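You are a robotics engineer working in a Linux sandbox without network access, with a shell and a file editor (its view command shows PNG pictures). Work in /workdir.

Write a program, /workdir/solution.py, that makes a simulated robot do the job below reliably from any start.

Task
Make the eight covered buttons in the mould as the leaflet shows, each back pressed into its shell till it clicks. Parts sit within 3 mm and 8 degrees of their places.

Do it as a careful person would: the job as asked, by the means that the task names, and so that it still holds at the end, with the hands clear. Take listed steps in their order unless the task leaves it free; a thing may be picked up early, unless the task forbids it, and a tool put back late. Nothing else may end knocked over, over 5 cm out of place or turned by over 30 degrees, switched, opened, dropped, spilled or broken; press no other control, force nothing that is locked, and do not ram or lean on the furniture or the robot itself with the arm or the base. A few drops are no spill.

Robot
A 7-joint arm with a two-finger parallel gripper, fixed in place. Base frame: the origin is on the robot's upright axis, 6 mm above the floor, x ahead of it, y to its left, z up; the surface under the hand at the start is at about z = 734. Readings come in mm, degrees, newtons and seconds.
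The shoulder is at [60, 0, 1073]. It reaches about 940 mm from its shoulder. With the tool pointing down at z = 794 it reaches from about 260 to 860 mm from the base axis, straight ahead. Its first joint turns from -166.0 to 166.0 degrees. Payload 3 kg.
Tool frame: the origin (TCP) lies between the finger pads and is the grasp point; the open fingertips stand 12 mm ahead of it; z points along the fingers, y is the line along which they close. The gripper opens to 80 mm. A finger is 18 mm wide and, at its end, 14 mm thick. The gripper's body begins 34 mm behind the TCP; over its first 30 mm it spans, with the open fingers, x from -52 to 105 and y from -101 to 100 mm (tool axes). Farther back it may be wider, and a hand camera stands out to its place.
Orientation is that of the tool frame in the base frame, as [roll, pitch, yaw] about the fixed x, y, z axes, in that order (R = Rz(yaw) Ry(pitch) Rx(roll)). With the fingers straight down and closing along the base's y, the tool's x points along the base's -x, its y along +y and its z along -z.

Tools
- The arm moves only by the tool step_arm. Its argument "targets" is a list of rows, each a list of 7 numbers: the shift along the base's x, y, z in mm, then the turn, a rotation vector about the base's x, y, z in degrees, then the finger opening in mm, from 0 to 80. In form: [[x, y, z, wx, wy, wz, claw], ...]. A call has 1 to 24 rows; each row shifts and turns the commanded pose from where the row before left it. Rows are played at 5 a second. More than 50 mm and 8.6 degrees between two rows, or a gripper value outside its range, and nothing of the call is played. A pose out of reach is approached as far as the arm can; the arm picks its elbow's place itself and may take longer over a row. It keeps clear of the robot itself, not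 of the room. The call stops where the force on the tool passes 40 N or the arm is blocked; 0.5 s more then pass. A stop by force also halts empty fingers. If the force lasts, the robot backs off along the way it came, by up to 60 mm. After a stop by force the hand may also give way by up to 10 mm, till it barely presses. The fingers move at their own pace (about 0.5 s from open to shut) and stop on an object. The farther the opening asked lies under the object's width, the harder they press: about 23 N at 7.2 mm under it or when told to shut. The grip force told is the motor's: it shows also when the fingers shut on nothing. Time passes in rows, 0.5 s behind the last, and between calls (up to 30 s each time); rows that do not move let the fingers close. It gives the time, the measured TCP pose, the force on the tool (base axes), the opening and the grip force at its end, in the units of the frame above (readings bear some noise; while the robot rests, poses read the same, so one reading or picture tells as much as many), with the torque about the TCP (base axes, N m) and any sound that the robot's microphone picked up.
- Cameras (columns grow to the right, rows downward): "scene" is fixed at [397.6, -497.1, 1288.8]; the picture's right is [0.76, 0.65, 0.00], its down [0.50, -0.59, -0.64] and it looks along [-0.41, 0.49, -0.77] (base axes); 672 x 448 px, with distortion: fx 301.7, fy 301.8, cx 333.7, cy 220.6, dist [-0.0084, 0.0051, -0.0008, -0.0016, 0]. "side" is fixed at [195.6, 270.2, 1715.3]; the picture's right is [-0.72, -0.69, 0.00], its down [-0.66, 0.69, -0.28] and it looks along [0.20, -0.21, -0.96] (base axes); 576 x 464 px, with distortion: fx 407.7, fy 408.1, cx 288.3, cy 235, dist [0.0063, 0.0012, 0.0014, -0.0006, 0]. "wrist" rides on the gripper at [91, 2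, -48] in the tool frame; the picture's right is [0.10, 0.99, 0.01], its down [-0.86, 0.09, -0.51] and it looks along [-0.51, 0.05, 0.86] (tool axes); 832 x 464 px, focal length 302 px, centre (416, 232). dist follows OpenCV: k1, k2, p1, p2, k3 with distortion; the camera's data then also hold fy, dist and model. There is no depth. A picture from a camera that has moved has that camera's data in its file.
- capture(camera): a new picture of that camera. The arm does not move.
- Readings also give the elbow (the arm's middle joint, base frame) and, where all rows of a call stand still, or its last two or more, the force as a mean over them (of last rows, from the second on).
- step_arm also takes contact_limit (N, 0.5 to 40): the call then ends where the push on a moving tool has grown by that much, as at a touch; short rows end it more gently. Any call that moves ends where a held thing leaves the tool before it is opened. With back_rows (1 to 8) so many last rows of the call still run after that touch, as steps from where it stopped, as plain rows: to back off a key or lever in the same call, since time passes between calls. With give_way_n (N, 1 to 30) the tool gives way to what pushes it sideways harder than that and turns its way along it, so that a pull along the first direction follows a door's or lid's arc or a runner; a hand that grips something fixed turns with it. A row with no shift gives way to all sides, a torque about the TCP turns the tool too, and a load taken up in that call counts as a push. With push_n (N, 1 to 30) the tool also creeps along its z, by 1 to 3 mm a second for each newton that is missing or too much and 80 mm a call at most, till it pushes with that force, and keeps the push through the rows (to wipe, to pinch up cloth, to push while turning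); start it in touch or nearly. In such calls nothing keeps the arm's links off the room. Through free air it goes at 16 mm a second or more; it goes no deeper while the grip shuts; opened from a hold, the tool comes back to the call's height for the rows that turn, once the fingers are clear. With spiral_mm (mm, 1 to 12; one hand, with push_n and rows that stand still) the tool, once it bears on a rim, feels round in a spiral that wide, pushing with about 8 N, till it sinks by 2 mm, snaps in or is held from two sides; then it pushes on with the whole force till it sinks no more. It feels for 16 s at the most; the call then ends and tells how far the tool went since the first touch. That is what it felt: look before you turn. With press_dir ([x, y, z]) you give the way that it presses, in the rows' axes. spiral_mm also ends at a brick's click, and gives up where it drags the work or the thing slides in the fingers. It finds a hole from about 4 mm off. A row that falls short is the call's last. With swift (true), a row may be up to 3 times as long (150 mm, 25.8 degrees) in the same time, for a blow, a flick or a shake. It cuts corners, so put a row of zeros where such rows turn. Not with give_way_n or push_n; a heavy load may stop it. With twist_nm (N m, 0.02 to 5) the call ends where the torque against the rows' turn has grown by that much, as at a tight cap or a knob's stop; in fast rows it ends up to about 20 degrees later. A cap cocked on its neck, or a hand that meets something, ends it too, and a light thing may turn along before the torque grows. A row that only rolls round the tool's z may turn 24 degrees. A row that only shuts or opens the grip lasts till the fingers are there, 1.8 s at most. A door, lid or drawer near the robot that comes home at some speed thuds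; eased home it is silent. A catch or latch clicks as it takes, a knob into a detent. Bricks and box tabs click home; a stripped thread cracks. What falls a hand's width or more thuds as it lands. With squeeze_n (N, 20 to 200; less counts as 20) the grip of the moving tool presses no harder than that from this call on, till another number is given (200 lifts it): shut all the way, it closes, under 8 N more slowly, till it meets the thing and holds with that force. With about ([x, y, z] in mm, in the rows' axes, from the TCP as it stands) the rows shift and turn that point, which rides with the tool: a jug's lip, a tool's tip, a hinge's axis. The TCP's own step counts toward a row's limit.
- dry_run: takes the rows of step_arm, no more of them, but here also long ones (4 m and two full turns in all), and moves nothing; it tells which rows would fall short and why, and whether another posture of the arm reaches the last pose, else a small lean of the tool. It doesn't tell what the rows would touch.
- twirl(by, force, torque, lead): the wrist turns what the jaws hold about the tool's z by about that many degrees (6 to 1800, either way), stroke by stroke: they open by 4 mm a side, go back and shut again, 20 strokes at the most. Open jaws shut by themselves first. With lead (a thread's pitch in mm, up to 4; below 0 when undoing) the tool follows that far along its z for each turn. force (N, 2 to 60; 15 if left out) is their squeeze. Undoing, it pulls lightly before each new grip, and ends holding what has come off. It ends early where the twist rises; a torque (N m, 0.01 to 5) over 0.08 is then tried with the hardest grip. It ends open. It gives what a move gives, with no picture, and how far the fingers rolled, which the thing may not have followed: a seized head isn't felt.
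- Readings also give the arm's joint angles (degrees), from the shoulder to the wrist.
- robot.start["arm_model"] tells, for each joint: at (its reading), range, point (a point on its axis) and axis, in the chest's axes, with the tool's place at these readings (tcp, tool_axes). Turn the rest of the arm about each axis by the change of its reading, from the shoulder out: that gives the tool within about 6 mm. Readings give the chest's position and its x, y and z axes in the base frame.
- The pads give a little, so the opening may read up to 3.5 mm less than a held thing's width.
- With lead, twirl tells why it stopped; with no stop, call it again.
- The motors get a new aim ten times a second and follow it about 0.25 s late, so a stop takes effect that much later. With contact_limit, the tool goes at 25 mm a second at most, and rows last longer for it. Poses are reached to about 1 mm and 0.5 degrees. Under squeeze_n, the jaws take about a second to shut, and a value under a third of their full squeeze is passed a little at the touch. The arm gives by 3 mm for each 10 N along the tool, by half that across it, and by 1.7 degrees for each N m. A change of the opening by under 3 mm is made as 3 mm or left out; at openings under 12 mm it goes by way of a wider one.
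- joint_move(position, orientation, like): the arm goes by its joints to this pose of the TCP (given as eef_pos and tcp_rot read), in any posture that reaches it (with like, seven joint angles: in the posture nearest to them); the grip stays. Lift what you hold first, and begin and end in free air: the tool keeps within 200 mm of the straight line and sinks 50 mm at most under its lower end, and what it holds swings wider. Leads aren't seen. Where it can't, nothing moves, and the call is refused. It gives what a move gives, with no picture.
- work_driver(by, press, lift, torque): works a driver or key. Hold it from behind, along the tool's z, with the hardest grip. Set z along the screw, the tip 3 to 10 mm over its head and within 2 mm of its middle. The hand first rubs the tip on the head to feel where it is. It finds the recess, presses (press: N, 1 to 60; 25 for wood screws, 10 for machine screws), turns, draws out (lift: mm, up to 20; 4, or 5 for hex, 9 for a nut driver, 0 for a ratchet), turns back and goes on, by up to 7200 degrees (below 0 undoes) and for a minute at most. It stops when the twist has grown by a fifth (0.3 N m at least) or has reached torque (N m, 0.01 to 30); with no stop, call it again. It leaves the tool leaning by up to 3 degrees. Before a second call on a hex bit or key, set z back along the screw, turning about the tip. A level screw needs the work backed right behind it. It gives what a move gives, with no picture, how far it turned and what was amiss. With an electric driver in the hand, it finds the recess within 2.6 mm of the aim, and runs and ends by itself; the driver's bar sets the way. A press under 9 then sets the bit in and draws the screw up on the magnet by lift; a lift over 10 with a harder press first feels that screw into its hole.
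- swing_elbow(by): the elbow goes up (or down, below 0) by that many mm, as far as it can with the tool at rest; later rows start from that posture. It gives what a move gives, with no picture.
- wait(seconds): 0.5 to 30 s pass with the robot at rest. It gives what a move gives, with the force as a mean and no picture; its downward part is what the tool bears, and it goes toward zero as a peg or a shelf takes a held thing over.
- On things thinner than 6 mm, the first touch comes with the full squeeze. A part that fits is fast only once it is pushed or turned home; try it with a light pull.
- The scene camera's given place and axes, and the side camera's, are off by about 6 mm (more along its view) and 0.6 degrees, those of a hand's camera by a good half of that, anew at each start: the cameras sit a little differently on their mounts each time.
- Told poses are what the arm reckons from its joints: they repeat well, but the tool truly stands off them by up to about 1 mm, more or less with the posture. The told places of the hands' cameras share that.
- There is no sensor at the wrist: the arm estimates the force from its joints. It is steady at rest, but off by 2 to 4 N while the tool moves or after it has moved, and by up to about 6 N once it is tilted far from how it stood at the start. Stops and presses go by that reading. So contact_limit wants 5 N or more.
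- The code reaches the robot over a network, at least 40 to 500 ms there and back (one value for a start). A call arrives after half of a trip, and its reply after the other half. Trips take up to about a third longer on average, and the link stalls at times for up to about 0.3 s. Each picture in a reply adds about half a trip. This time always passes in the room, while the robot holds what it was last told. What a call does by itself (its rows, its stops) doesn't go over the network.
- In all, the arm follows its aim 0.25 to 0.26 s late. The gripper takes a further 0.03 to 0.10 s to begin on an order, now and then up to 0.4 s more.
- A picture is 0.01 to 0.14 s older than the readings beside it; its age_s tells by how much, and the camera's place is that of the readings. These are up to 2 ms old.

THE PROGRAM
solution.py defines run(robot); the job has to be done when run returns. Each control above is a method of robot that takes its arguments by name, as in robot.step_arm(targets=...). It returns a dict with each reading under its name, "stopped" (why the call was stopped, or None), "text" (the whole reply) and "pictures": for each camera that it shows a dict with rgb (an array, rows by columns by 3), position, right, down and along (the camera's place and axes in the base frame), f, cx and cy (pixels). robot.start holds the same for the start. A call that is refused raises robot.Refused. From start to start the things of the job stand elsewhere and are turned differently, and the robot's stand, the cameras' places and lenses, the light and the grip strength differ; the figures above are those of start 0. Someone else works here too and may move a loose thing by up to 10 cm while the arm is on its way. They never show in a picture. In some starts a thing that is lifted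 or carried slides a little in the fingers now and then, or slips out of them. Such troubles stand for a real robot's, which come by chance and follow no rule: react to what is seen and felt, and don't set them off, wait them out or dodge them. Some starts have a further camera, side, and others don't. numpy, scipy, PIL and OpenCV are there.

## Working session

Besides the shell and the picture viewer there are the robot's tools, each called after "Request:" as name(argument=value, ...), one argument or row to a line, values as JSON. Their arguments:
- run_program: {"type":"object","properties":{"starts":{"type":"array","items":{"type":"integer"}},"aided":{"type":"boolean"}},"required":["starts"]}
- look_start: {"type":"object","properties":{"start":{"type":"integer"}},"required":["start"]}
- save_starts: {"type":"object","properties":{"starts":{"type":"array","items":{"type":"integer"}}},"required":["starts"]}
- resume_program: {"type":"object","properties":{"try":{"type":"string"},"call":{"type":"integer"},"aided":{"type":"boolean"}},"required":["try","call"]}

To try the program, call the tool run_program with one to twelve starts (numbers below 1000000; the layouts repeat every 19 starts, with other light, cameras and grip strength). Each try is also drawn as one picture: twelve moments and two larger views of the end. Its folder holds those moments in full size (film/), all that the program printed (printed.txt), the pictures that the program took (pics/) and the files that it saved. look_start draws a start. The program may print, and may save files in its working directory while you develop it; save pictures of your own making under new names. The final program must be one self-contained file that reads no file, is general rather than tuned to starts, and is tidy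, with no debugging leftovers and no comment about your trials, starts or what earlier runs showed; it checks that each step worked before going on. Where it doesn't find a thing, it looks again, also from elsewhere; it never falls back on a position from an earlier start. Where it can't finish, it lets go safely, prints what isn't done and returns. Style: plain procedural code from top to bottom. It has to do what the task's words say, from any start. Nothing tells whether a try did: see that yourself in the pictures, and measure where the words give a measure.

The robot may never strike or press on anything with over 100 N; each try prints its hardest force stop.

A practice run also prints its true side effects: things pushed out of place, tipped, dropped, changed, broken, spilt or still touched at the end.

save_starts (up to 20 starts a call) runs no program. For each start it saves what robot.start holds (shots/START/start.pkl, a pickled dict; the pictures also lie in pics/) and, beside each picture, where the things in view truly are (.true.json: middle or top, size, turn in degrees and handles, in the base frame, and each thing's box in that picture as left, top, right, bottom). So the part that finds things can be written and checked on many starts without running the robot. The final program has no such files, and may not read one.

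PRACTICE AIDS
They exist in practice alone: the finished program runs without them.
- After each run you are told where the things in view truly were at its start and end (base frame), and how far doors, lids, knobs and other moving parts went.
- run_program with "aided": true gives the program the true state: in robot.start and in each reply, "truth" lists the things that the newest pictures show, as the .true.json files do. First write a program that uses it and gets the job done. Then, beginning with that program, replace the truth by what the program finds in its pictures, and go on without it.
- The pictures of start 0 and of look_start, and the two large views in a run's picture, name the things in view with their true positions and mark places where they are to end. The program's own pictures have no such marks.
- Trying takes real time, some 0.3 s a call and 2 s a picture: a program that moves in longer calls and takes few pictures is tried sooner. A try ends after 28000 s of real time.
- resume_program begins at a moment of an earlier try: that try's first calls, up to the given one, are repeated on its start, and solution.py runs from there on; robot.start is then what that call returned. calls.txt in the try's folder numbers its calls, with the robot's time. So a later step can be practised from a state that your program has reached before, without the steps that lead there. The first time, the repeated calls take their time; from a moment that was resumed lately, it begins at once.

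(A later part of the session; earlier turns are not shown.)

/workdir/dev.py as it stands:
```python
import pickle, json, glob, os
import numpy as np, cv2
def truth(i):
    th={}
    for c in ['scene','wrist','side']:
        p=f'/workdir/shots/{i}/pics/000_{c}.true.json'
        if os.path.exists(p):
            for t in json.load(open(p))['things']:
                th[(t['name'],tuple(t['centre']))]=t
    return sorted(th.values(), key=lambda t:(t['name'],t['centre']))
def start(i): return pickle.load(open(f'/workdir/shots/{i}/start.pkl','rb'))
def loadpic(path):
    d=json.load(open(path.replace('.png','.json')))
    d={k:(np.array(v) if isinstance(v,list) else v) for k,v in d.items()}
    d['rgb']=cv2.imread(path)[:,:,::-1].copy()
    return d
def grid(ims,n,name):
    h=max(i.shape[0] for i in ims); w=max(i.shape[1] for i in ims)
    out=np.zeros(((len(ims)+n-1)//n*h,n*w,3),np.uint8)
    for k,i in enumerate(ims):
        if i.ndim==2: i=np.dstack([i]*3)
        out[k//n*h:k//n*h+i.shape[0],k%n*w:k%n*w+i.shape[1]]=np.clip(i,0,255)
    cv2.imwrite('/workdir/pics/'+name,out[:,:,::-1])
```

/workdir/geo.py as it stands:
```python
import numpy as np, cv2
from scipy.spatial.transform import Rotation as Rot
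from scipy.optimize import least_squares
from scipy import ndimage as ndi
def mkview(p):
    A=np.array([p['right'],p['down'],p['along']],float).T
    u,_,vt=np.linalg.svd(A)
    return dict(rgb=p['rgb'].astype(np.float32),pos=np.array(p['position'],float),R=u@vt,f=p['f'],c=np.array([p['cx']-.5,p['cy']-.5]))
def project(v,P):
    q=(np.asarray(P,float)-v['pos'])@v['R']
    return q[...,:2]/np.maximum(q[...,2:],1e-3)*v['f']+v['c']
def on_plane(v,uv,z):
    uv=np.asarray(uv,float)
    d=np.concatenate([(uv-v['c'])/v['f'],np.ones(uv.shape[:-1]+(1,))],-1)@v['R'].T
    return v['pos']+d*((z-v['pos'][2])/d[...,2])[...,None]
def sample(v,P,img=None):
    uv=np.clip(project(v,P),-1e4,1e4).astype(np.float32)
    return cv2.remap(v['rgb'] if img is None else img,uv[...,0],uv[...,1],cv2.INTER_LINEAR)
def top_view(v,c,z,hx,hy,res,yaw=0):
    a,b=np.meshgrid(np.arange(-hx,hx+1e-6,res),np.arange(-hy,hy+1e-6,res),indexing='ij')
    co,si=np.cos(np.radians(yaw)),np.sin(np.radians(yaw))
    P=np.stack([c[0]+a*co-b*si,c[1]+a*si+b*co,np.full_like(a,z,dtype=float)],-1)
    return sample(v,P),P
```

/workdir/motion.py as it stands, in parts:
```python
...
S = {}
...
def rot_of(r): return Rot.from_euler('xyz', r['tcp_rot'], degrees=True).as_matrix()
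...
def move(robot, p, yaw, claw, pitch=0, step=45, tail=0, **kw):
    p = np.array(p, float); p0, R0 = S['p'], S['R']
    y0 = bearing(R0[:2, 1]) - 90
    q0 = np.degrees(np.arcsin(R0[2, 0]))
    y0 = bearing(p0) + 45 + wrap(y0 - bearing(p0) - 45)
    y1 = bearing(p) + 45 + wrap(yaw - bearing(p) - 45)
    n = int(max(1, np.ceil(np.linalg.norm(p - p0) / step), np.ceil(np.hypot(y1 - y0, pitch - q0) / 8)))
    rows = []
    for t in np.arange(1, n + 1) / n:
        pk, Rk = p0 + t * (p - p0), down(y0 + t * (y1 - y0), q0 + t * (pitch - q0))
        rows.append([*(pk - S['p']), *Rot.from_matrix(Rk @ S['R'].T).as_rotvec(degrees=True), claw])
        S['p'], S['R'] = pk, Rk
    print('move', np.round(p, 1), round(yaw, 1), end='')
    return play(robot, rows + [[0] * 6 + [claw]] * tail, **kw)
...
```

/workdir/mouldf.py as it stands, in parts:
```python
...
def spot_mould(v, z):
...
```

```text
truly, at the end (base frame, mm): large button shell middle [689.0, -180.0, 750.0], turned -95.0 degrees; medium button shell middle [598.0, 164.0, 750.0], turned -37.0 degrees; large button shell middle [490.0, 103.0, 750.0], turned -69.0 degrees; small button shell middle [802.0, 127.0, 750.0], turned -85.0 degrees; medium button shell middle [447.0, 280.0, 750.0], turned -113.0 degrees; small button shell middle [451.0, -31.0, 750.0], turned 175.0 degrees; medium button shell middle [662.0, 324.0, 750.0], turned -56.0 degrees; large button shell middle [740.0, -57.0, 750.0], turned -89.0 degrees; large button back middle [550.0, -4.0, 751.0], turned 37.0 degrees; medium button back middle [761.0, -152.0, 751.0], turned 6.0 degrees; large button back middle [498.0, 266.0, 751.0], turned -24.0 degrees; small button back middle [618.0, -234.0, 751.0], turned -22.0 degrees; medium button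 back middle [461.0, -146.0, 751.0], turned -137.0 degrees; small button back middle [444.0, 45.0, 751.0], turned 157.0 degrees; medium button back middle [756.0, 248.0, 751.0], turned 148.0 degrees; large button back middle [515.0, -75.0, 751.0], turned -61.0 degrees
move [ 419.5   21.  1080. ] 2.9    time=1.4 eef_p=[419.1, 21.0, 1079.7] tcp_r=[-180.0, 0.1, -177.2] wrist=[-0.5, -2.3, -0.2] openi=80.0 finge=0.1 stopp=None {}
move [ 362.6  211.9 1060. ] 3.1    time=3.0 eef_p=[361.9, 212.8, 1059.8] tcp_r=[-179.9, 0.0, -177.0] wrist=[-1.0, -1.6, 1.5] openi=80.0 finge=0.0 stopp=None {}
move [577.4   3.7 981.4] 3.1    time=5.3 eef_p=[577.0, 4.1, 981.4] tcp_r=[180.0, -15.0, -176.6] wrist=[-1.9, -1.6, 1.3] openi=80.0 finge=0.1 stopp=None {}
{'score': np.float64(7.6173734962902255), 'n': np.int64(8), 'xy': array([630.49769506,   6.37953459]), 'z': 767.0, 'yaw': np.float64(3.2861931829441136), 'scale': np.float64(0.964989832782553), 'px': array([[324.79022895, 214.36870454],
       [384.11594745, 210.69697384],
       [444.24125681, 206.14676852],
       [504.49635651, 202.20323506],
       [334.72686913, 266.4189231 ],
       [390.27374734, 262.98473495],
       [446.15608451, 259.324422  ],
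       [502.22662011, 255.77048927]]), 'hit': array([ True,  True,  True,  True,  True,  True,  True,  True]), 'miss': np.float64(0.1373086229304682), 'size': array([-0.91074546, -0.62078368, -0.49890767, -0.55928558, -0.65093083,
       -0.74350871, -0.60846468, -0.76433044])}
move [559.7 262.7 975.4] 3.3    time=7.5 eef_p=[559.4, 264.1, 975.6] tcp_r=[-179.9, -14.9, -176.6] wrist=[0.5, -3.8, 0.4] openi=80.0 finge=0.0 stopp=None {}
move [ 589.5 -256.4  975.4] 3.3    time=11.0 eef_p=[588.9, -256.5, 974.9] tcp_r=[180.0, -14.9, -176.6] wrist=[1.5, -1.0, 1.3] openi=80.0 finge=0.0 stopp=None {}
move [ 673.1    8.8 1059.7] 3.3    time=13.4 eef_p=[672.7, 9.4, 1060.0] tcp_r=[179.8, 25.1, -176.9] wrist=[0.1, -1.5, -0.4] openi=80.0 finge=0.1 stopp=None {}
move [645.5   7.2 847. ] 3.3    time=15.2 eef_p=[644.7, 7.2, 846.5] tcp_r=[179.9, 0.2, -176.9] wrist=[-0.3, -2.3, 1.6] openi=80.0 finge=0.1 stopp=None {}
move [631.3  49.6 857. ] -71.7    time=18.1 eef_p=[631.6, 49.8, 856.7] tcp_r=[179.9, 0.1, 108.3] wrist=[-0.1, -1.1, 0.5] openi=80.0 finge=0.0 stopp=None {}
move [667.9   8.5 859.2] 3.3    time=21.0 eef_p=[668.3, 8.6, 859.1] tcp_r=[-179.9, -20.1, -176.7] wrist=[0.8, -2.5, 2.1] openi=80.0 finge=0.1 stopp=None {}
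move [633.4 -43.5 917. ] 93.3    time=24.2 eef_p=[633.7, -43.2, 916.9] tcp_r=[-179.7, -0.1, -86.7] wrist=[-0.5, -1.6, 2.0] openi=80.0 finge=0.0 stopp=None {}
move [631.1  -3.6 827. ] 93.3    time=25.7 eef_p=[630.5, -2.8, 826.6] tcp_r=[-179.9, -0.1, -86.8] wrist=[1.1, -2.1, 1.7] openi=80.0 finge=0.1 stopp=None {}
```

```bash
cd /workdir; python - <<'EOF'
s=open('motion.py').read()
s=s.replace("S = {}\n","S = {}\ndef log(*a, **k):\n    with open('log.txt','a') as f: print(*a, file=f, **k)\n").replace("print('","log('")
s=s.replace("    p = np.array(p, float); p0, R0","    S['p'] = np.array(S['r']['eef_pos']); S['R'] = rot_of(S['r'])\n    p = np.array(p, float); p0, R0")
open('motion.py','w').write(s)
r=open('solution.py').read(); r=r[r.index('def run'):].replace('print(','log(')
open('solution.py','w').write(open('geo.py').read()+open('mouldf.py').read()+s+r)
EOF
```

```text
(no output)
```

Request:
run_program(
  starts=[10,11,12,13,14,15,16,17,18],
  aided=true,
)

```text
start 10: the program ran to its end; ended at 32 s after 20 calls; force stops 0; side effects: none; picture: runs/005_start10/film.png
truly, at the start (base frame, mm): large button shell middle [163.0, 487.0, 753.0], turned -16.0 degrees; medium button shell middle [192.0, 757.0, 753.0], turned -100.0 degrees; large button shell middle [131.0, 695.0, 753.0], turned -56.0 degrees; small button shell middle [182.0, 571.0, 753.0], turned -73.0 degrees; medium button shell middle [336.0, 644.0, 753.0], turned -17.0 degrees; small button shell middle [275.0, 783.0, 753.0], turned -70.0 degrees; medium button shell middle [235.0, 539.0, 753.0], turned -63.0 degrees; large button shell middle [109.0, 559.0, 753.0], turned -65.0 degrees; large button back middle [240.0, 396.0, 755.0], turned -72.0 degrees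; medium button back middle [314.0, 395.0, 755.0], turned 27.0 degrees; large button back middle [346.0, 272.0, 755.0], turned 179.0 degrees; small button back middle [458.0, 318.0, 755.0], turned 61.0 degrees; medium button back middle [533.0, 401.0, 755.0], turned 153.0 degrees; small button back middle [473.0, 231.0, 755.0], turned -112.0 degrees; medium button back middle [622.0, 353.0, 755.0], turned 98.0 degrees; large button back middle [591.0, 434.0, 755.0], turned -24.0 degrees
truly, at the end (base frame, mm): large button shell middle [163.0, 487.0, 753.0], turned -16.0 degrees; medium button shell middle [192.0, 757.0, 753.0], turned -100.0 degrees; large button shell middle [131.0, 695.0, 753.0], turned -56.0 degrees; small button shell middle [182.0, 571.0, 753.0], turned -73.0 degrees; medium button shell middle [336.0, 644.0, 753.0], turned -17.0 degrees; small button shell middle [275.0, 783.0, 753.0], turned -70.0 degrees; medium button shell middle [235.0, 539.0, 753.0], turned -63.0 degrees; large button shell middle [109.0, 559.0, 753.0], turned -65.0 degrees; large button back middle [240.0, 396.0, 755.0], turned -72.0 degrees; medium button back middle [314.0, 395.0, 755.0], turned 27.0 degrees; large button back middle [346.0, 272.0, 755.0], turned 179.0 degrees; small button back middle [458.0, 318.0, 755.0], turned 61.0 degrees; medium button back middle [533.0, 401.0, 755.0], turned 153.0 degrees; small button back middle [473.0, 231.0, 755.0], turned -112.0 degrees; medium button back middle [622.0, 353.0, 755.0], turned 98.0 degrees; large button back middle [591.0, 434.0, 755.0], turned -24.0 degrees

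start 11: the program ran to its end; ended at 30 s after 20 calls; force stops 0; side effects: none; picture: runs/005_start11/film.png
truly, at the start (base frame, mm): large button shell middle [401.0, 374.0, 754.0], turned -53.0 degrees; medium button shell middle [632.0, 625.0, 754.0], turned -69.0 degrees; large button shell middle [401.0, 496.0, 754.0], turned -59.0 degrees; small button shell middle [515.0, 566.0, 754.0], turned -66.0 degrees; medium button shell middle [650.0, 446.0, 754.0], turned 66.0 degrees; small button shell middle [468.0, 103.0, 754.0], turned -144.0 degrees; medium button shell middle [607.0, 503.0, 754.0], turned -96.0 degrees; large button shell middle [483.0, 436.0, 754.0], turned -164.0 degrees; large button back middle [655.0, -21.0, 755.0], turned 93.0 degrees; medium button back middle [653.0, 119.0, 755.0], turned -154.0 degrees; large button back middle [466.0, 193.0, 755.0], turned -85.0 degrees; small button back middle [440.0, 31.0, 755.0], turned -18.0 degrees; medium button back middle [568.0, 58.0, 755.0], turned -87.0 degrees; small button back middle [448.0, 577.0, 755.0], turned 53.0 degrees; medium button back middle [749.0, 154.0, 755.0], turned -50.0 degrees; large button back middle [760.0, 105.0, 755.0], turned 85.0 degrees
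truly, at the end (base frame, mm): large button shell middle [401.0, 374.0, 754.0], turned -53.0 degrees; medium button shell middle [632.0, 625.0, 754.0], turned -69.0 degrees; large button shell middle [401.0, 496.0, 754.0], turned -59.0 degrees; small button shell middle [515.0, 566.0, 754.0], turned -66.0 degrees; medium button shell middle [650.0, 446.0, 754.0], turned 66.0 degrees; small button shell middle [468.0, 103.0, 754.0], turned -144.0 degrees; medium button shell middle [607.0, 503.0, 754.0], turned -96.0 degrees; large button shell middle [483.0, 436.0, 754.0], turned -164.0 degrees; large button back middle [655.0, -21.0, 755.0], turned 93.0 degrees; medium button back middle [653.0, 119.0, 755.0], turned -154.0 degrees; large button back middle [466.0, 193.0, 755.0], turned -85.0 degrees; small button back middle [440.0, 31.0, 755.0], turned -18.0 degrees; medium button back middle [568.0, 58.0, 755.0], turned -87.0 degrees; small button back middle [448.0, 577.0, 755.0], turned 53.0 degrees; medium button back middle [749.0, 154.0, 755.0], turned -50.0 degrees; large button back middle [760.0, 105.0, 755.0], turned 85.0 degrees

start 12: the program ran to its end; ended at 30 s after 20 calls; force stops 0; side effects: none; picture: runs/005_start12/film.png
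truly, at the start (base frame, mm): large button shell middle [425.0, 75.0, 754.0], turned -120.0 degrees; medium button shell middle [660.0, -32.0, 754.0], turned -142.0 degrees; large button shell middle [550.0, -96.0, 754.0], turned -87.0 degrees; small button shell middle [489.0, 17.0, 754.0], turned -127.0 degrees; medium button shell middle [206.0, -453.0, 754.0], turned -115.0 degrees; small button shell middle [205.0, -334.0, 754.0], turned 34.0 degrees; medium button shell middle [328.0, -404.0, 754.0], turned -151.0 degrees; large button shell middle [437.0, -443.0, 754.0], turned -93.0 degrees; large button back middle [242.0, -294.0, 756.0], turned -126.0 degrees; medium button back middle [365.0, -1.0, 756.0], turned -93.0 degrees; large button back middle [621.0, -124.0, 756.0], turned 116.0 degrees; small button back middle [137.0, -344.0, 756.0], turned -3.0 degrees; medium button back middle [608.0, 27.0, 756.0], turned -67.0 degrees; small button back middle [323.0, -545.0, 756.0], turned -105.0 degrees; medium button back middle [437.0, -75.0, 756.0], turned -139.0 degrees; large button back middle [496.0, -349.0, 756.0], turned -63.0 degrees
truly, at the end (base frame, mm): large button shell middle [425.0, 75.0, 754.0], turned -120.0 degrees; medium button shell middle [660.0, -32.0, 754.0], turned -142.0 degrees; large button shell middle [550.0, -96.0, 754.0], turned -87.0 degrees; small button shell middle [489.0, 17.0, 754.0], turned -127.0 degrees; medium button shell middle [206.0, -453.0, 754.0], turned -115.0 degrees; small button shell middle [205.0, -334.0, 754.0], turned 34.0 degrees; medium button shell middle [328.0, -404.0, 754.0], turned -151.0 degrees; large button shell middle [437.0, -443.0, 754.0], turned -93.0 degrees; large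 button back middle [242.0, -294.0, 756.0], turned -126.0 degrees; medium button back middle [365.0, -1.0, 756.0], turned -93.0 degrees; large button back middle [621.0, -124.0, 756.0], turned 116.0 degrees; small button back middle [137.0, -344.0, 756.0], turned -3.0 degrees; medium button back middle [608.0, 27.0, 756.0], turned -67.0 degrees; small button back middle [323.0, -545.0, 756.0], turned -105.0 degrees; medium button back middle [437.0, -75.0, 756.0], turned -139.0 degrees; large button back middle [496.0, -349.0, 756.0], turned -63.0 degrees

start 13: the program ran to its end; ended at 30 s after 20 calls; force stops 0; side effects: none; picture: runs/005_start13/film.png
truly, at the start (base frame, mm): large button shell middle [584.0, 4.0, 754.0], turned -120.0 degrees; medium button shell middle [645.0, 48.0, 754.0], turned -132.0 degrees; large button shell middle [511.0, 28.0, 754.0], turned -106.0 degrees; small button shell middle [602.0, 131.0, 754.0], turned -100.0 degrees; medium button shell middle [459.0, 1.0, 754.0], turned -102.0 degrees; small button shell middle [405.0, -419.0, 754.0], turned -122.0 degrees; medium button shell middle [654.0, -118.0, 754.0], turned -162.0 degrees; large button shell middle [686.0, 72.0, 754.0], turned -132.0 degrees; large button back middle [289.0, -350.0, 755.0], turned 71.0 degrees; medium button back middle [447.0, -475.0, 755.0], turned 140.0 degrees; large button back middle [235.0, -237.0, 755.0], turned -75.0 degrees; small button back middle [408.0, -118.0, 755.0], turned 149.0 degrees; medium button back middle [507.0, 117.0, 755.0], turned 103.0 degrees; small button back middle [309.0, -239.0, 755.0], turned -164.0 degrees; medium button back middle [347.0, -368.0, 755.0], turned 92.0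 degrees; large button back middle [442.0, -369.0, 755.0], turned -147.0 degrees
truly, at the end (base frame, mm): large button shell middle [584.0, 4.0, 754.0], turned -120.0 degrees; medium button shell middle [645.0, 48.0, 754.0], turned -132.0 degrees; large button shell middle [511.0, 28.0, 754.0], turned -106.0 degrees; small button shell middle [602.0, 131.0, 754.0], turned -100.0 degrees; medium button shell middle [459.0, 1.0, 754.0], turned -102.0 degrees; small button shell middle [405.0, -419.0, 754.0], turned -122.0 degrees; medium button shell middle [654.0, -118.0, 754.0], turned -162.0 degrees; large button shell middle [686.0, 72.0, 754.0], turned -132.0 degrees; large button back middle [289.0, -350.0, 755.0], turned 71.0 degrees; medium button back middle [447.0, -475.0, 755.0], turned 140.0 degrees; large button back middle [235.0, -237.0, 755.0], turned -75.0 degrees; small button back middle [408.0, -118.0, 755.0], turned 149.0 degrees; medium button back middle [507.0, 117.0, 755.0], turned 103.0 degrees; small button back middle [309.0, -239.0, 755.0], turned -164.0 degrees; medium button back middle [347.0, -368.0, 755.0], turned 92.0 degrees; large button back middle [442.0, -369.0, 755.0], turned -147.0 degrees

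start 14: the program ran to its end; ended at 32 s after 20 calls; force stops 0; side effects: none; picture: runs/005_start14/film.png
truly, at the start (base frame, mm): large button shell middle [217.0, 366.0, 753.0], turned -74.0 degrees; medium button shell middle [191.0, 464.0, 753.0], turned -46.0 degrees; large button shell middle [251.0, 604.0, 753.0], turned -80.0 degrees; small button shell middle [360.0, 647.0, 753.0], turned -31.0 degrees; medium button shell middle [415.0, 524.0, 753.0], turned -25.0 degrees; small button shell middle [675.0, 164.0, 753.0], turned 2.0 degrees; medium button shell middle [360.0, 492.0, 753.0], turned -55.0 degrees; large button shell middle [244.0, 433.0, 753.0], turned -62.0 degrees; large button back middle [161.0, 394.0, 754.0], turned -117.0 degrees; medium button back middle [467.0, 156.0, 754.0], turned -20.0 degrees; large button back middle [359.0, 58.0, 754.0], turned 158.0 degrees; small button back middle [320.0, 225.0, 754.0], turned -17.0 degrees; medium button back middle [496.0, 40.0, 754.0], turned 40.0 degrees; small button back middle [544.0, 165.0, 754.0], turned 98.0 degrees; medium button back middle [648.0, 242.0, 754.0], turned -93.0 degrees; large button back middle [399.0, 119.0, 754.0], turned -141.0 degrees
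truly, at the end (base frame, mm): large button shell middle [217.0, 366.0, 753.0], turned -74.0 degrees; medium button shell middle [191.0, 464.0, 753.0], turned -46.0 degrees; large button shell middle [251.0, 604.0, 753.0], turned -80.0 degrees; small button shell middle [360.0, 647.0, 753.0], turned -31.0 degrees; medium button shell middle [415.0, 524.0, 753.0], turned -25.0 degrees; small button shell middle [675.0, 164.0, 753.0], turned 2.0 degrees; medium button shell middle [360.0, 492.0, 753.0], turned -55.0 degrees; large button shell middle [244.0, 433.0, 753.0], turned -62.0 degrees; large button back middle [161.0, 394.0, 754.0], turned -117.0 degrees; medium button back middle [467.0, 156.0, 754.0], turned -20.0 degrees; large button back middle [359.0, 58.0, 754.0], turned 158.0 degrees; small button back middle [320.0, 225.0, 754.0], turned -17.0 degrees; medium button back middle [496.0, 40.0, 754.0], turned 40.0 degrees; small button back middle [544.0, 165.0, 754.0], turned 98.0 degrees; medium button back middle [648.0, 242.0, 754.0], turned -93.0 degrees; large button back middle [399.0, 119.0, 754.0], turned -141.0 degrees

start 15: the program ran to its end; ended at 30 s after 22 calls; force stops 0; side effects: none; picture: runs/005_start15/film.png
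truly, at the start (base frame, mm): large button shell middle [566.0, 161.0, 751.0], turned -73.0 degrees; medium button shell middle [325.0, -159.0, 751.0], turned 148.0 degrees; large button shell middle [426.0, -168.0, 751.0], turned -88.0 degrees; small button shell middle [412.0, 277.0, 751.0], turned -116.0 degrees; medium button shell middle [413.0, 172.0, 751.0], turned 41.0 degrees; small button shell middle [360.0, -99.0, 751.0], turned -85.0 degrees; medium button shell middle [552.0, -252.0, 751.0], turned 101.0 degrees; large button shell middle [324.0, -284.0, 751.0], turned -117.0 degrees; large button back middle [591.0, 275.0, 753.0], turned 165.0 degrees; medium button back middle [624.0, -204.0, 753.0], turned -134.0 degrees; large button back middle [315.0, -46.0, 753.0], turned -169.0 degrees; small button back middle [514.0, 159.0, 753.0], turned -98.0 degrees; medium button back middle [356.0, 221.0, 753.0], turned -117.0 degrees; small button back middle [518.0, 228.0, 753.0], turned 61.0 degrees; medium button back middle [336.0, 8.0, 753.0], turned 151.0 degrees; large button back middle [316.0, 276.0, 753.0], turned -134.0 degrees
truly, at the end (base frame, mm): large button shell middle [566.0, 161.0, 751.0], turned -73.0 degrees; medium button shell middle [325.0, -159.0, 751.0], turned 148.0 degrees; large button shell middle [426.0, -168.0, 751.0], turned -88.0 degrees; small button shell middle [412.0, 277.0, 751.0], turned -116.0 degrees; medium button shell middle [413.0, 172.0, 751.0], turned 41.0 degrees; small button shell middle [360.0, -99.0, 751.0], turned -85.0 degrees; medium button shell middle [552.0, -252.0, 751.0], turned 101.0 degrees; large button shell middle [324.0, -284.0, 751.0], turned -117.0 degrees; large button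 back middle [591.0, 275.0, 753.0], turned 165.0 degrees; medium button back middle [624.0, -204.0, 753.0], turned -134.0 degrees; large button back middle [315.0, -46.0, 753.0], turned -169.0 degrees; small button back middle [514.0, 159.0, 753.0], turned -98.0 degrees; medium button back middle [356.0, 221.0, 753.0], turned -117.0 degrees; small button back middle [518.0, 228.0, 753.0], turned 61.0 degrees; medium button back middle [336.0, 8.0, 753.0], turned 151.0 degrees; large button back middle [316.0, 276.0, 753.0], turned -134.0 degrees

start 16: the program ran to its end; ended at 32 s after 20 calls; force stops 0; side effects: none; picture: runs/005_start16/film.png
truly, at the start (base frame, mm): large button shell middle [739.0, 416.0, 749.0], turned 82.0 degrees; medium button shell middle [291.0, 560.0, 749.0], turned -17.0 degrees; large button shell middle [204.0, 370.0, 749.0], turned 2.0 degrees; small button shell middle [235.0, 654.0, 749.0], turned -33.0 degrees; medium button shell middle [310.0, 649.0, 749.0], turned -21.0 degrees; small button shell middle [157.0, 496.0, 749.0], turned -117.0 degrees; medium button shell middle [264.0, 501.0, 749.0], turned -108.0 degrees; large button shell middle [182.0, 567.0, 749.0], turned -26.0 degrees; large button back middle [649.0, 97.0, 751.0], turned -36.0 degrees; medium button back middle [756.0, 311.0, 751.0], turned 106.0 degrees; large button back middle [488.0, 260.0, 751.0], turned 139.0 degrees; small button back middle [584.0, 337.0, 751.0], turned -156.0 degrees; medium button back middle [649.0, 373.0, 751.0], turned 104.0 degrees; small button back middle [345.0, 325.0, 751.0], turned 27.0 degrees; medium button back middle [602.0, 212.0, 751.0], turned 114.0 degrees; large button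 back middle [289.0, 364.0, 751.0], turned -103.0 degrees
truly, at the end (base frame, mm): large button shell middle [739.0, 416.0, 749.0], turned 82.0 degrees; medium button shell middle [291.0, 560.0, 749.0], turned -17.0 degrees; large button shell middle [204.0, 370.0, 749.0], turned 2.0 degrees; small button shell middle [235.0, 654.0, 749.0], turned -33.0 degrees; medium button shell middle [310.0, 649.0, 749.0], turned -21.0 degrees; small button shell middle [157.0, 496.0, 749.0], turned -117.0 degrees; medium button shell middle [264.0, 501.0, 749.0], turned -108.0 degrees; large button shell middle [182.0, 567.0, 749.0], turned -26.0 degrees; large button back middle [649.0, 97.0, 751.0], turned -36.0 degrees; medium button back middle [756.0, 311.0, 751.0], turned 106.0 degrees; large button back middle [488.0, 260.0, 751.0], turned 139.0 degrees; small button back middle [584.0, 337.0, 751.0], turned -156.0 degrees; medium button back middle [649.0, 373.0, 751.0], turned 104.0 degrees; small button back middle [345.0, 325.0, 751.0], turned 27.0 degrees; medium button back middle [602.0, 212.0, 751.0], turned 114.0 degrees; large button back middle [289.0, 364.0, 751.0], turned -103.0 degrees

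start 17: the program ran to its end; ended at 29 s after 22 calls; force stops 0; side effects: none; picture: runs/005_start17/film.png
truly, at the start (base frame, mm): large button shell middle [271.0, 270.0, 736.0], turned -57.0 degrees; medium button shell middle [564.0, -200.0, 736.0], turned -62.0 degrees; large button shell middle [306.0, 313.0, 736.0], turned -103.0 degrees; small button shell middle [386.0, -187.0, 736.0], turned -103.0 degrees; medium button shell middle [529.0, 342.0, 736.0], turned 104.0 degrees; small button shell middle [366.0, -43.0, 736.0], turned 165.0 degrees; medium button shell middle [590.0, -49.0, 736.0], turned -109.0 degrees; large button shell middle [592.0, 389.0, 736.0], turned -92.0 degrees; large button back middle [509.0, 393.0, 738.0], turned 81.0 degrees; medium button back middle [405.0, 281.0, 738.0], turned -105.0 degrees; large button back middle [336.0, -110.0, 738.0], turned -73.0 degrees; small button back middle [317.0, -206.0, 738.0], turned 97.0 degrees; medium button back middle [563.0, -243.0, 738.0], turned 134.0 degrees; small button back middle [350.0, 282.0, 738.0], turned 45.0 degrees; medium button back middle [381.0, 433.0, 738.0], turned -136.0 degrees; large button back middle [425.0, -102.0, 738.0], turned 65.0 degrees
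truly, at the end (base frame, mm): large button shell middle [271.0, 270.0, 736.0], turned -57.0 degrees; medium button shell middle [564.0, -200.0, 736.0], turned -62.0 degrees; large button shell middle [306.0, 313.0, 736.0], turned -103.0 degrees; small button shell middle [386.0, -187.0, 736.0], turned -103.0 degrees; medium button shell middle [529.0, 342.0, 736.0], turned 104.0 degrees; small button shell middle [366.0, -43.0, 736.0], turned 165.0 degrees; medium button shell middle [590.0, -49.0, 736.0], turned -109.0 degrees; large button shell middle [592.0, 389.0, 736.0], turned -92.0 degrees; large button back middle [509.0, 393.0, 738.0], turned 81.0 degrees; medium button back middle [405.0, 281.0, 738.0], turned -105.0 degrees; large button back middle [336.0, -110.0, 738.0], turned -73.0 degrees; small button back middle [317.0, -206.0, 738.0], turned 97.0 degrees; medium button back middle [563.0, -243.0, 738.0], turned 134.0 degrees; small button back middle [350.0, 282.0, 738.0], turned 45.0 degrees; medium button back middle [381.0, 433.0, 738.0], turned -136.0 degrees; large button back middle [425.0, -102.0, 738.0], turned 65.0 degrees

start 18: the program ran to its end; ended at 28 s after 20 calls; force stops 0; side effects: none; picture: runs/005_start18/film.png
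truly, at the start (base frame, mm): large button shell middle [420.0, 228.0, 740.0], turned -59.0 degrees; medium button shell middle [697.0, 416.0, 740.0], turned -93.0 degrees; large button shell middle [386.0, 288.0, 740.0], turned -119.0 degrees; small button shell middle [411.0, 359.0, 740.0], turned -126.0 degrees; medium button shell middle [481.0, -90.0, 740.0], turned -108.0 degrees; small button shell middle [605.0, 269.0, 740.0], turned -125.0 degrees; medium button shell middle [351.0, -192.0, 740.0], turned -80.0 degrees; large button shell middle [530.0, 363.0, 740.0], turned -101.0 degrees; large button back middle [460.0, 102.0, 742.0], turned 158.0 degrees; medium button back middle [464.0, -176.0, 742.0], turned -134.0 degrees; large button back middle [597.0, -58.0, 742.0], turned 177.0 degrees; small button back middle [417.0, -134.0, 742.0], turned -135.0 degrees; medium button back middle [579.0, -118.0, 742.0], turned 15.0 degrees; small button back middle [513.0, 316.0, 742.0], turned 144.0 degrees; medium button back middle [556.0, -212.0, 742.0], turned -96.0 degrees; large button back middle [641.0, 200.0, 742.0], turned -156.0 degrees
truly, at the end (base frame, mm): large button shell middle [420.0, 228.0, 740.0], turned -59.0 degrees; medium button shell middle [697.0, 416.0, 740.0], turned -93.0 degrees; large button shell middle [386.0, 288.0, 740.0], turned -119.0 degrees; small button shell middle [411.0, 359.0, 740.0], turned -126.0 degrees; medium button shell middle [481.0, -90.0, 740.0], turned -108.0 degrees; small button shell middle [605.0, 269.0, 740.0], turned -125.0 degrees; medium button shell middle [351.0, -192.0, 740.0], turned -80.0 degrees; large button shell middle [530.0, 363.0, 740.0], turned -101.0 degrees; large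 button back middle [460.0, 102.0, 742.0], turned 158.0 degrees; medium button back middle [464.0, -176.0, 742.0], turned -134.0 degrees; large button back middle [597.0, -58.0, 742.0], turned 177.0 degrees; small button back middle [417.0, -134.0, 742.0], turned -135.0 degrees; medium button back middle [579.0, -118.0, 742.0], turned 15.0 degrees; small button back middle [513.0, 316.0, 742.0], turned 144.0 degrees; medium button back middle [556.0, -212.0, 742.0], turned -96.0 degrees; large button back middle [641.0, 200.0, 742.0], turned -156.0 degrees
```

```bash
cd /workdir; cat >> dev.py <<'EOF'
def data(i,n):
    return pickle.load(open(f'/workdir/runs/{"004" if i<10 else "005"}_start{i}/{n}.pkl','rb'))
def table_z(i): return truth(i)[0]['foot_top_z'][0]
EOF
python -c "
from dev import *; from geo import *
exec(open('mouldf.py').read())
ims=[]
for i in range(19):
    im=cv2.rotate(data(i,'leaf')['pictures']['wrist']['rgb'],cv2.ROTATE_180)
    ims.append(im[60:360,216:616])
grid(ims,5,'t.png')
ims=[];M={}
allp=[]
for i in range(19):
    z=table_z(i)
    vs=[mkview(data(i,n)['pictures']['wrist']) for n in ('s0','s1','s2')]
    m=spot_mould(vs[0],z+23); M[i]=m
    T=[top_view(v,m['xy'],z,260,520,2,m['yaw'])[0] for v in vs]
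    T[0][:,330:]=T[1][:,330:];T[0][:,:190]=T[2][:,:190]
    ims.append(T[0])
    c,s=np.cos(np.radians(m['yaw'])),np.sin(np.radians(m['yaw']))
    C=np.array([t['centre'][:2] for t in truth(i)]); r=np.array([t['size'][0]/2 for t in truth(i)])
    P=(C-m['xy'])@np.array([[c,-s],[s,c]])
    D=np.linalg.norm(C[:,None]-C,axis=2)-r-r[:,None]+np.eye(16)*999
    dm=np.linalg.norm(np.maximum(abs(P)-np.array([58,116])*m['scale'],0),axis=1)-r
    print(i,P.min(0).round(),P.max(0).round(),'gap',D.min().round(),'to mould',dm.min().round(),'reach',np.hypot(C[:,0]-60,C[:,1]).min().round(),np.hypot(C[:,0]-60,C[:,1]).max().round())
pickle.dump(M,open('M0.pkl','wb'))
grid(ims,4,'u.png')
"
```

```text
0 [-197. -284.] [111. 314.] gap 26.0 to mould 40.0 reach 282.0 546.0
1 [-197. -298.] [173. 311.] gap 25.0 to mould 1.0 reach 349.0 755.0
2 [-204. -299.] [114. 325.] gap 21.0 to mould 19.0 reach 266.0 643.0
3 [-174. -328.] [125. 336.] gap 22.0 to mould 27.0 reach 423.0 760.0
4 [-168. -283.] [142. 312.] gap 18.0 to mould 16.0 reach 251.0 669.0
5 [-135. -317.] [114. 318.] gap 25.0 to mould 5.0 reach 391.0 742.0
6 [-212. -322.] [151. 251.] gap 16.0 to mould 6.0 reach 244.0 634.0
7 [-210. -306.] [117. 327.] gap 18.0 to mould 31.0 reach 246.0 641.0
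8 [-181. -339.] [161. 252.] gap 18.0 to mould 26.0 reach 204.0 605.0
9 [-184. -239.] [178. 315.] gap 20.0 to mould 8.0 reach 387.0 753.0
10 [-180. -275.] [127. 313.] gap 31.0 to mould -6.0 reach 395.0 812.0
11 [-199. -333.] [131. 300.] gap 17.0 to mould 8.0 reach 381.0 847.0
12 [-189. -322.] [122. 315.] gap 22.0 to mould -0.0 reach 305.0 605.0
13 [-178. -280.] [130. 312.] gap 15.0 to mould 35.0 reach 295.0 630.0
14 [-189. -282.] [153. 328.] gap 27.0 to mould 44.0 reach 305.0 713.0
15 [-184. -291.] [185. 298.] gap 21.0 to mould 17.0 reach 259.0 600.0
16 [-178. -340.] [149. 308.] gap 35.0 to mould 40.0 reach 397.0 796.0
17 [-197. -322.] [135. 346.] gap 15.0 to mould 31.0 reach 297.0 659.0
18 [-208. -313.] [162. 308.] gap 19.0 to mould 11.0 reach 349.0 761.0
```

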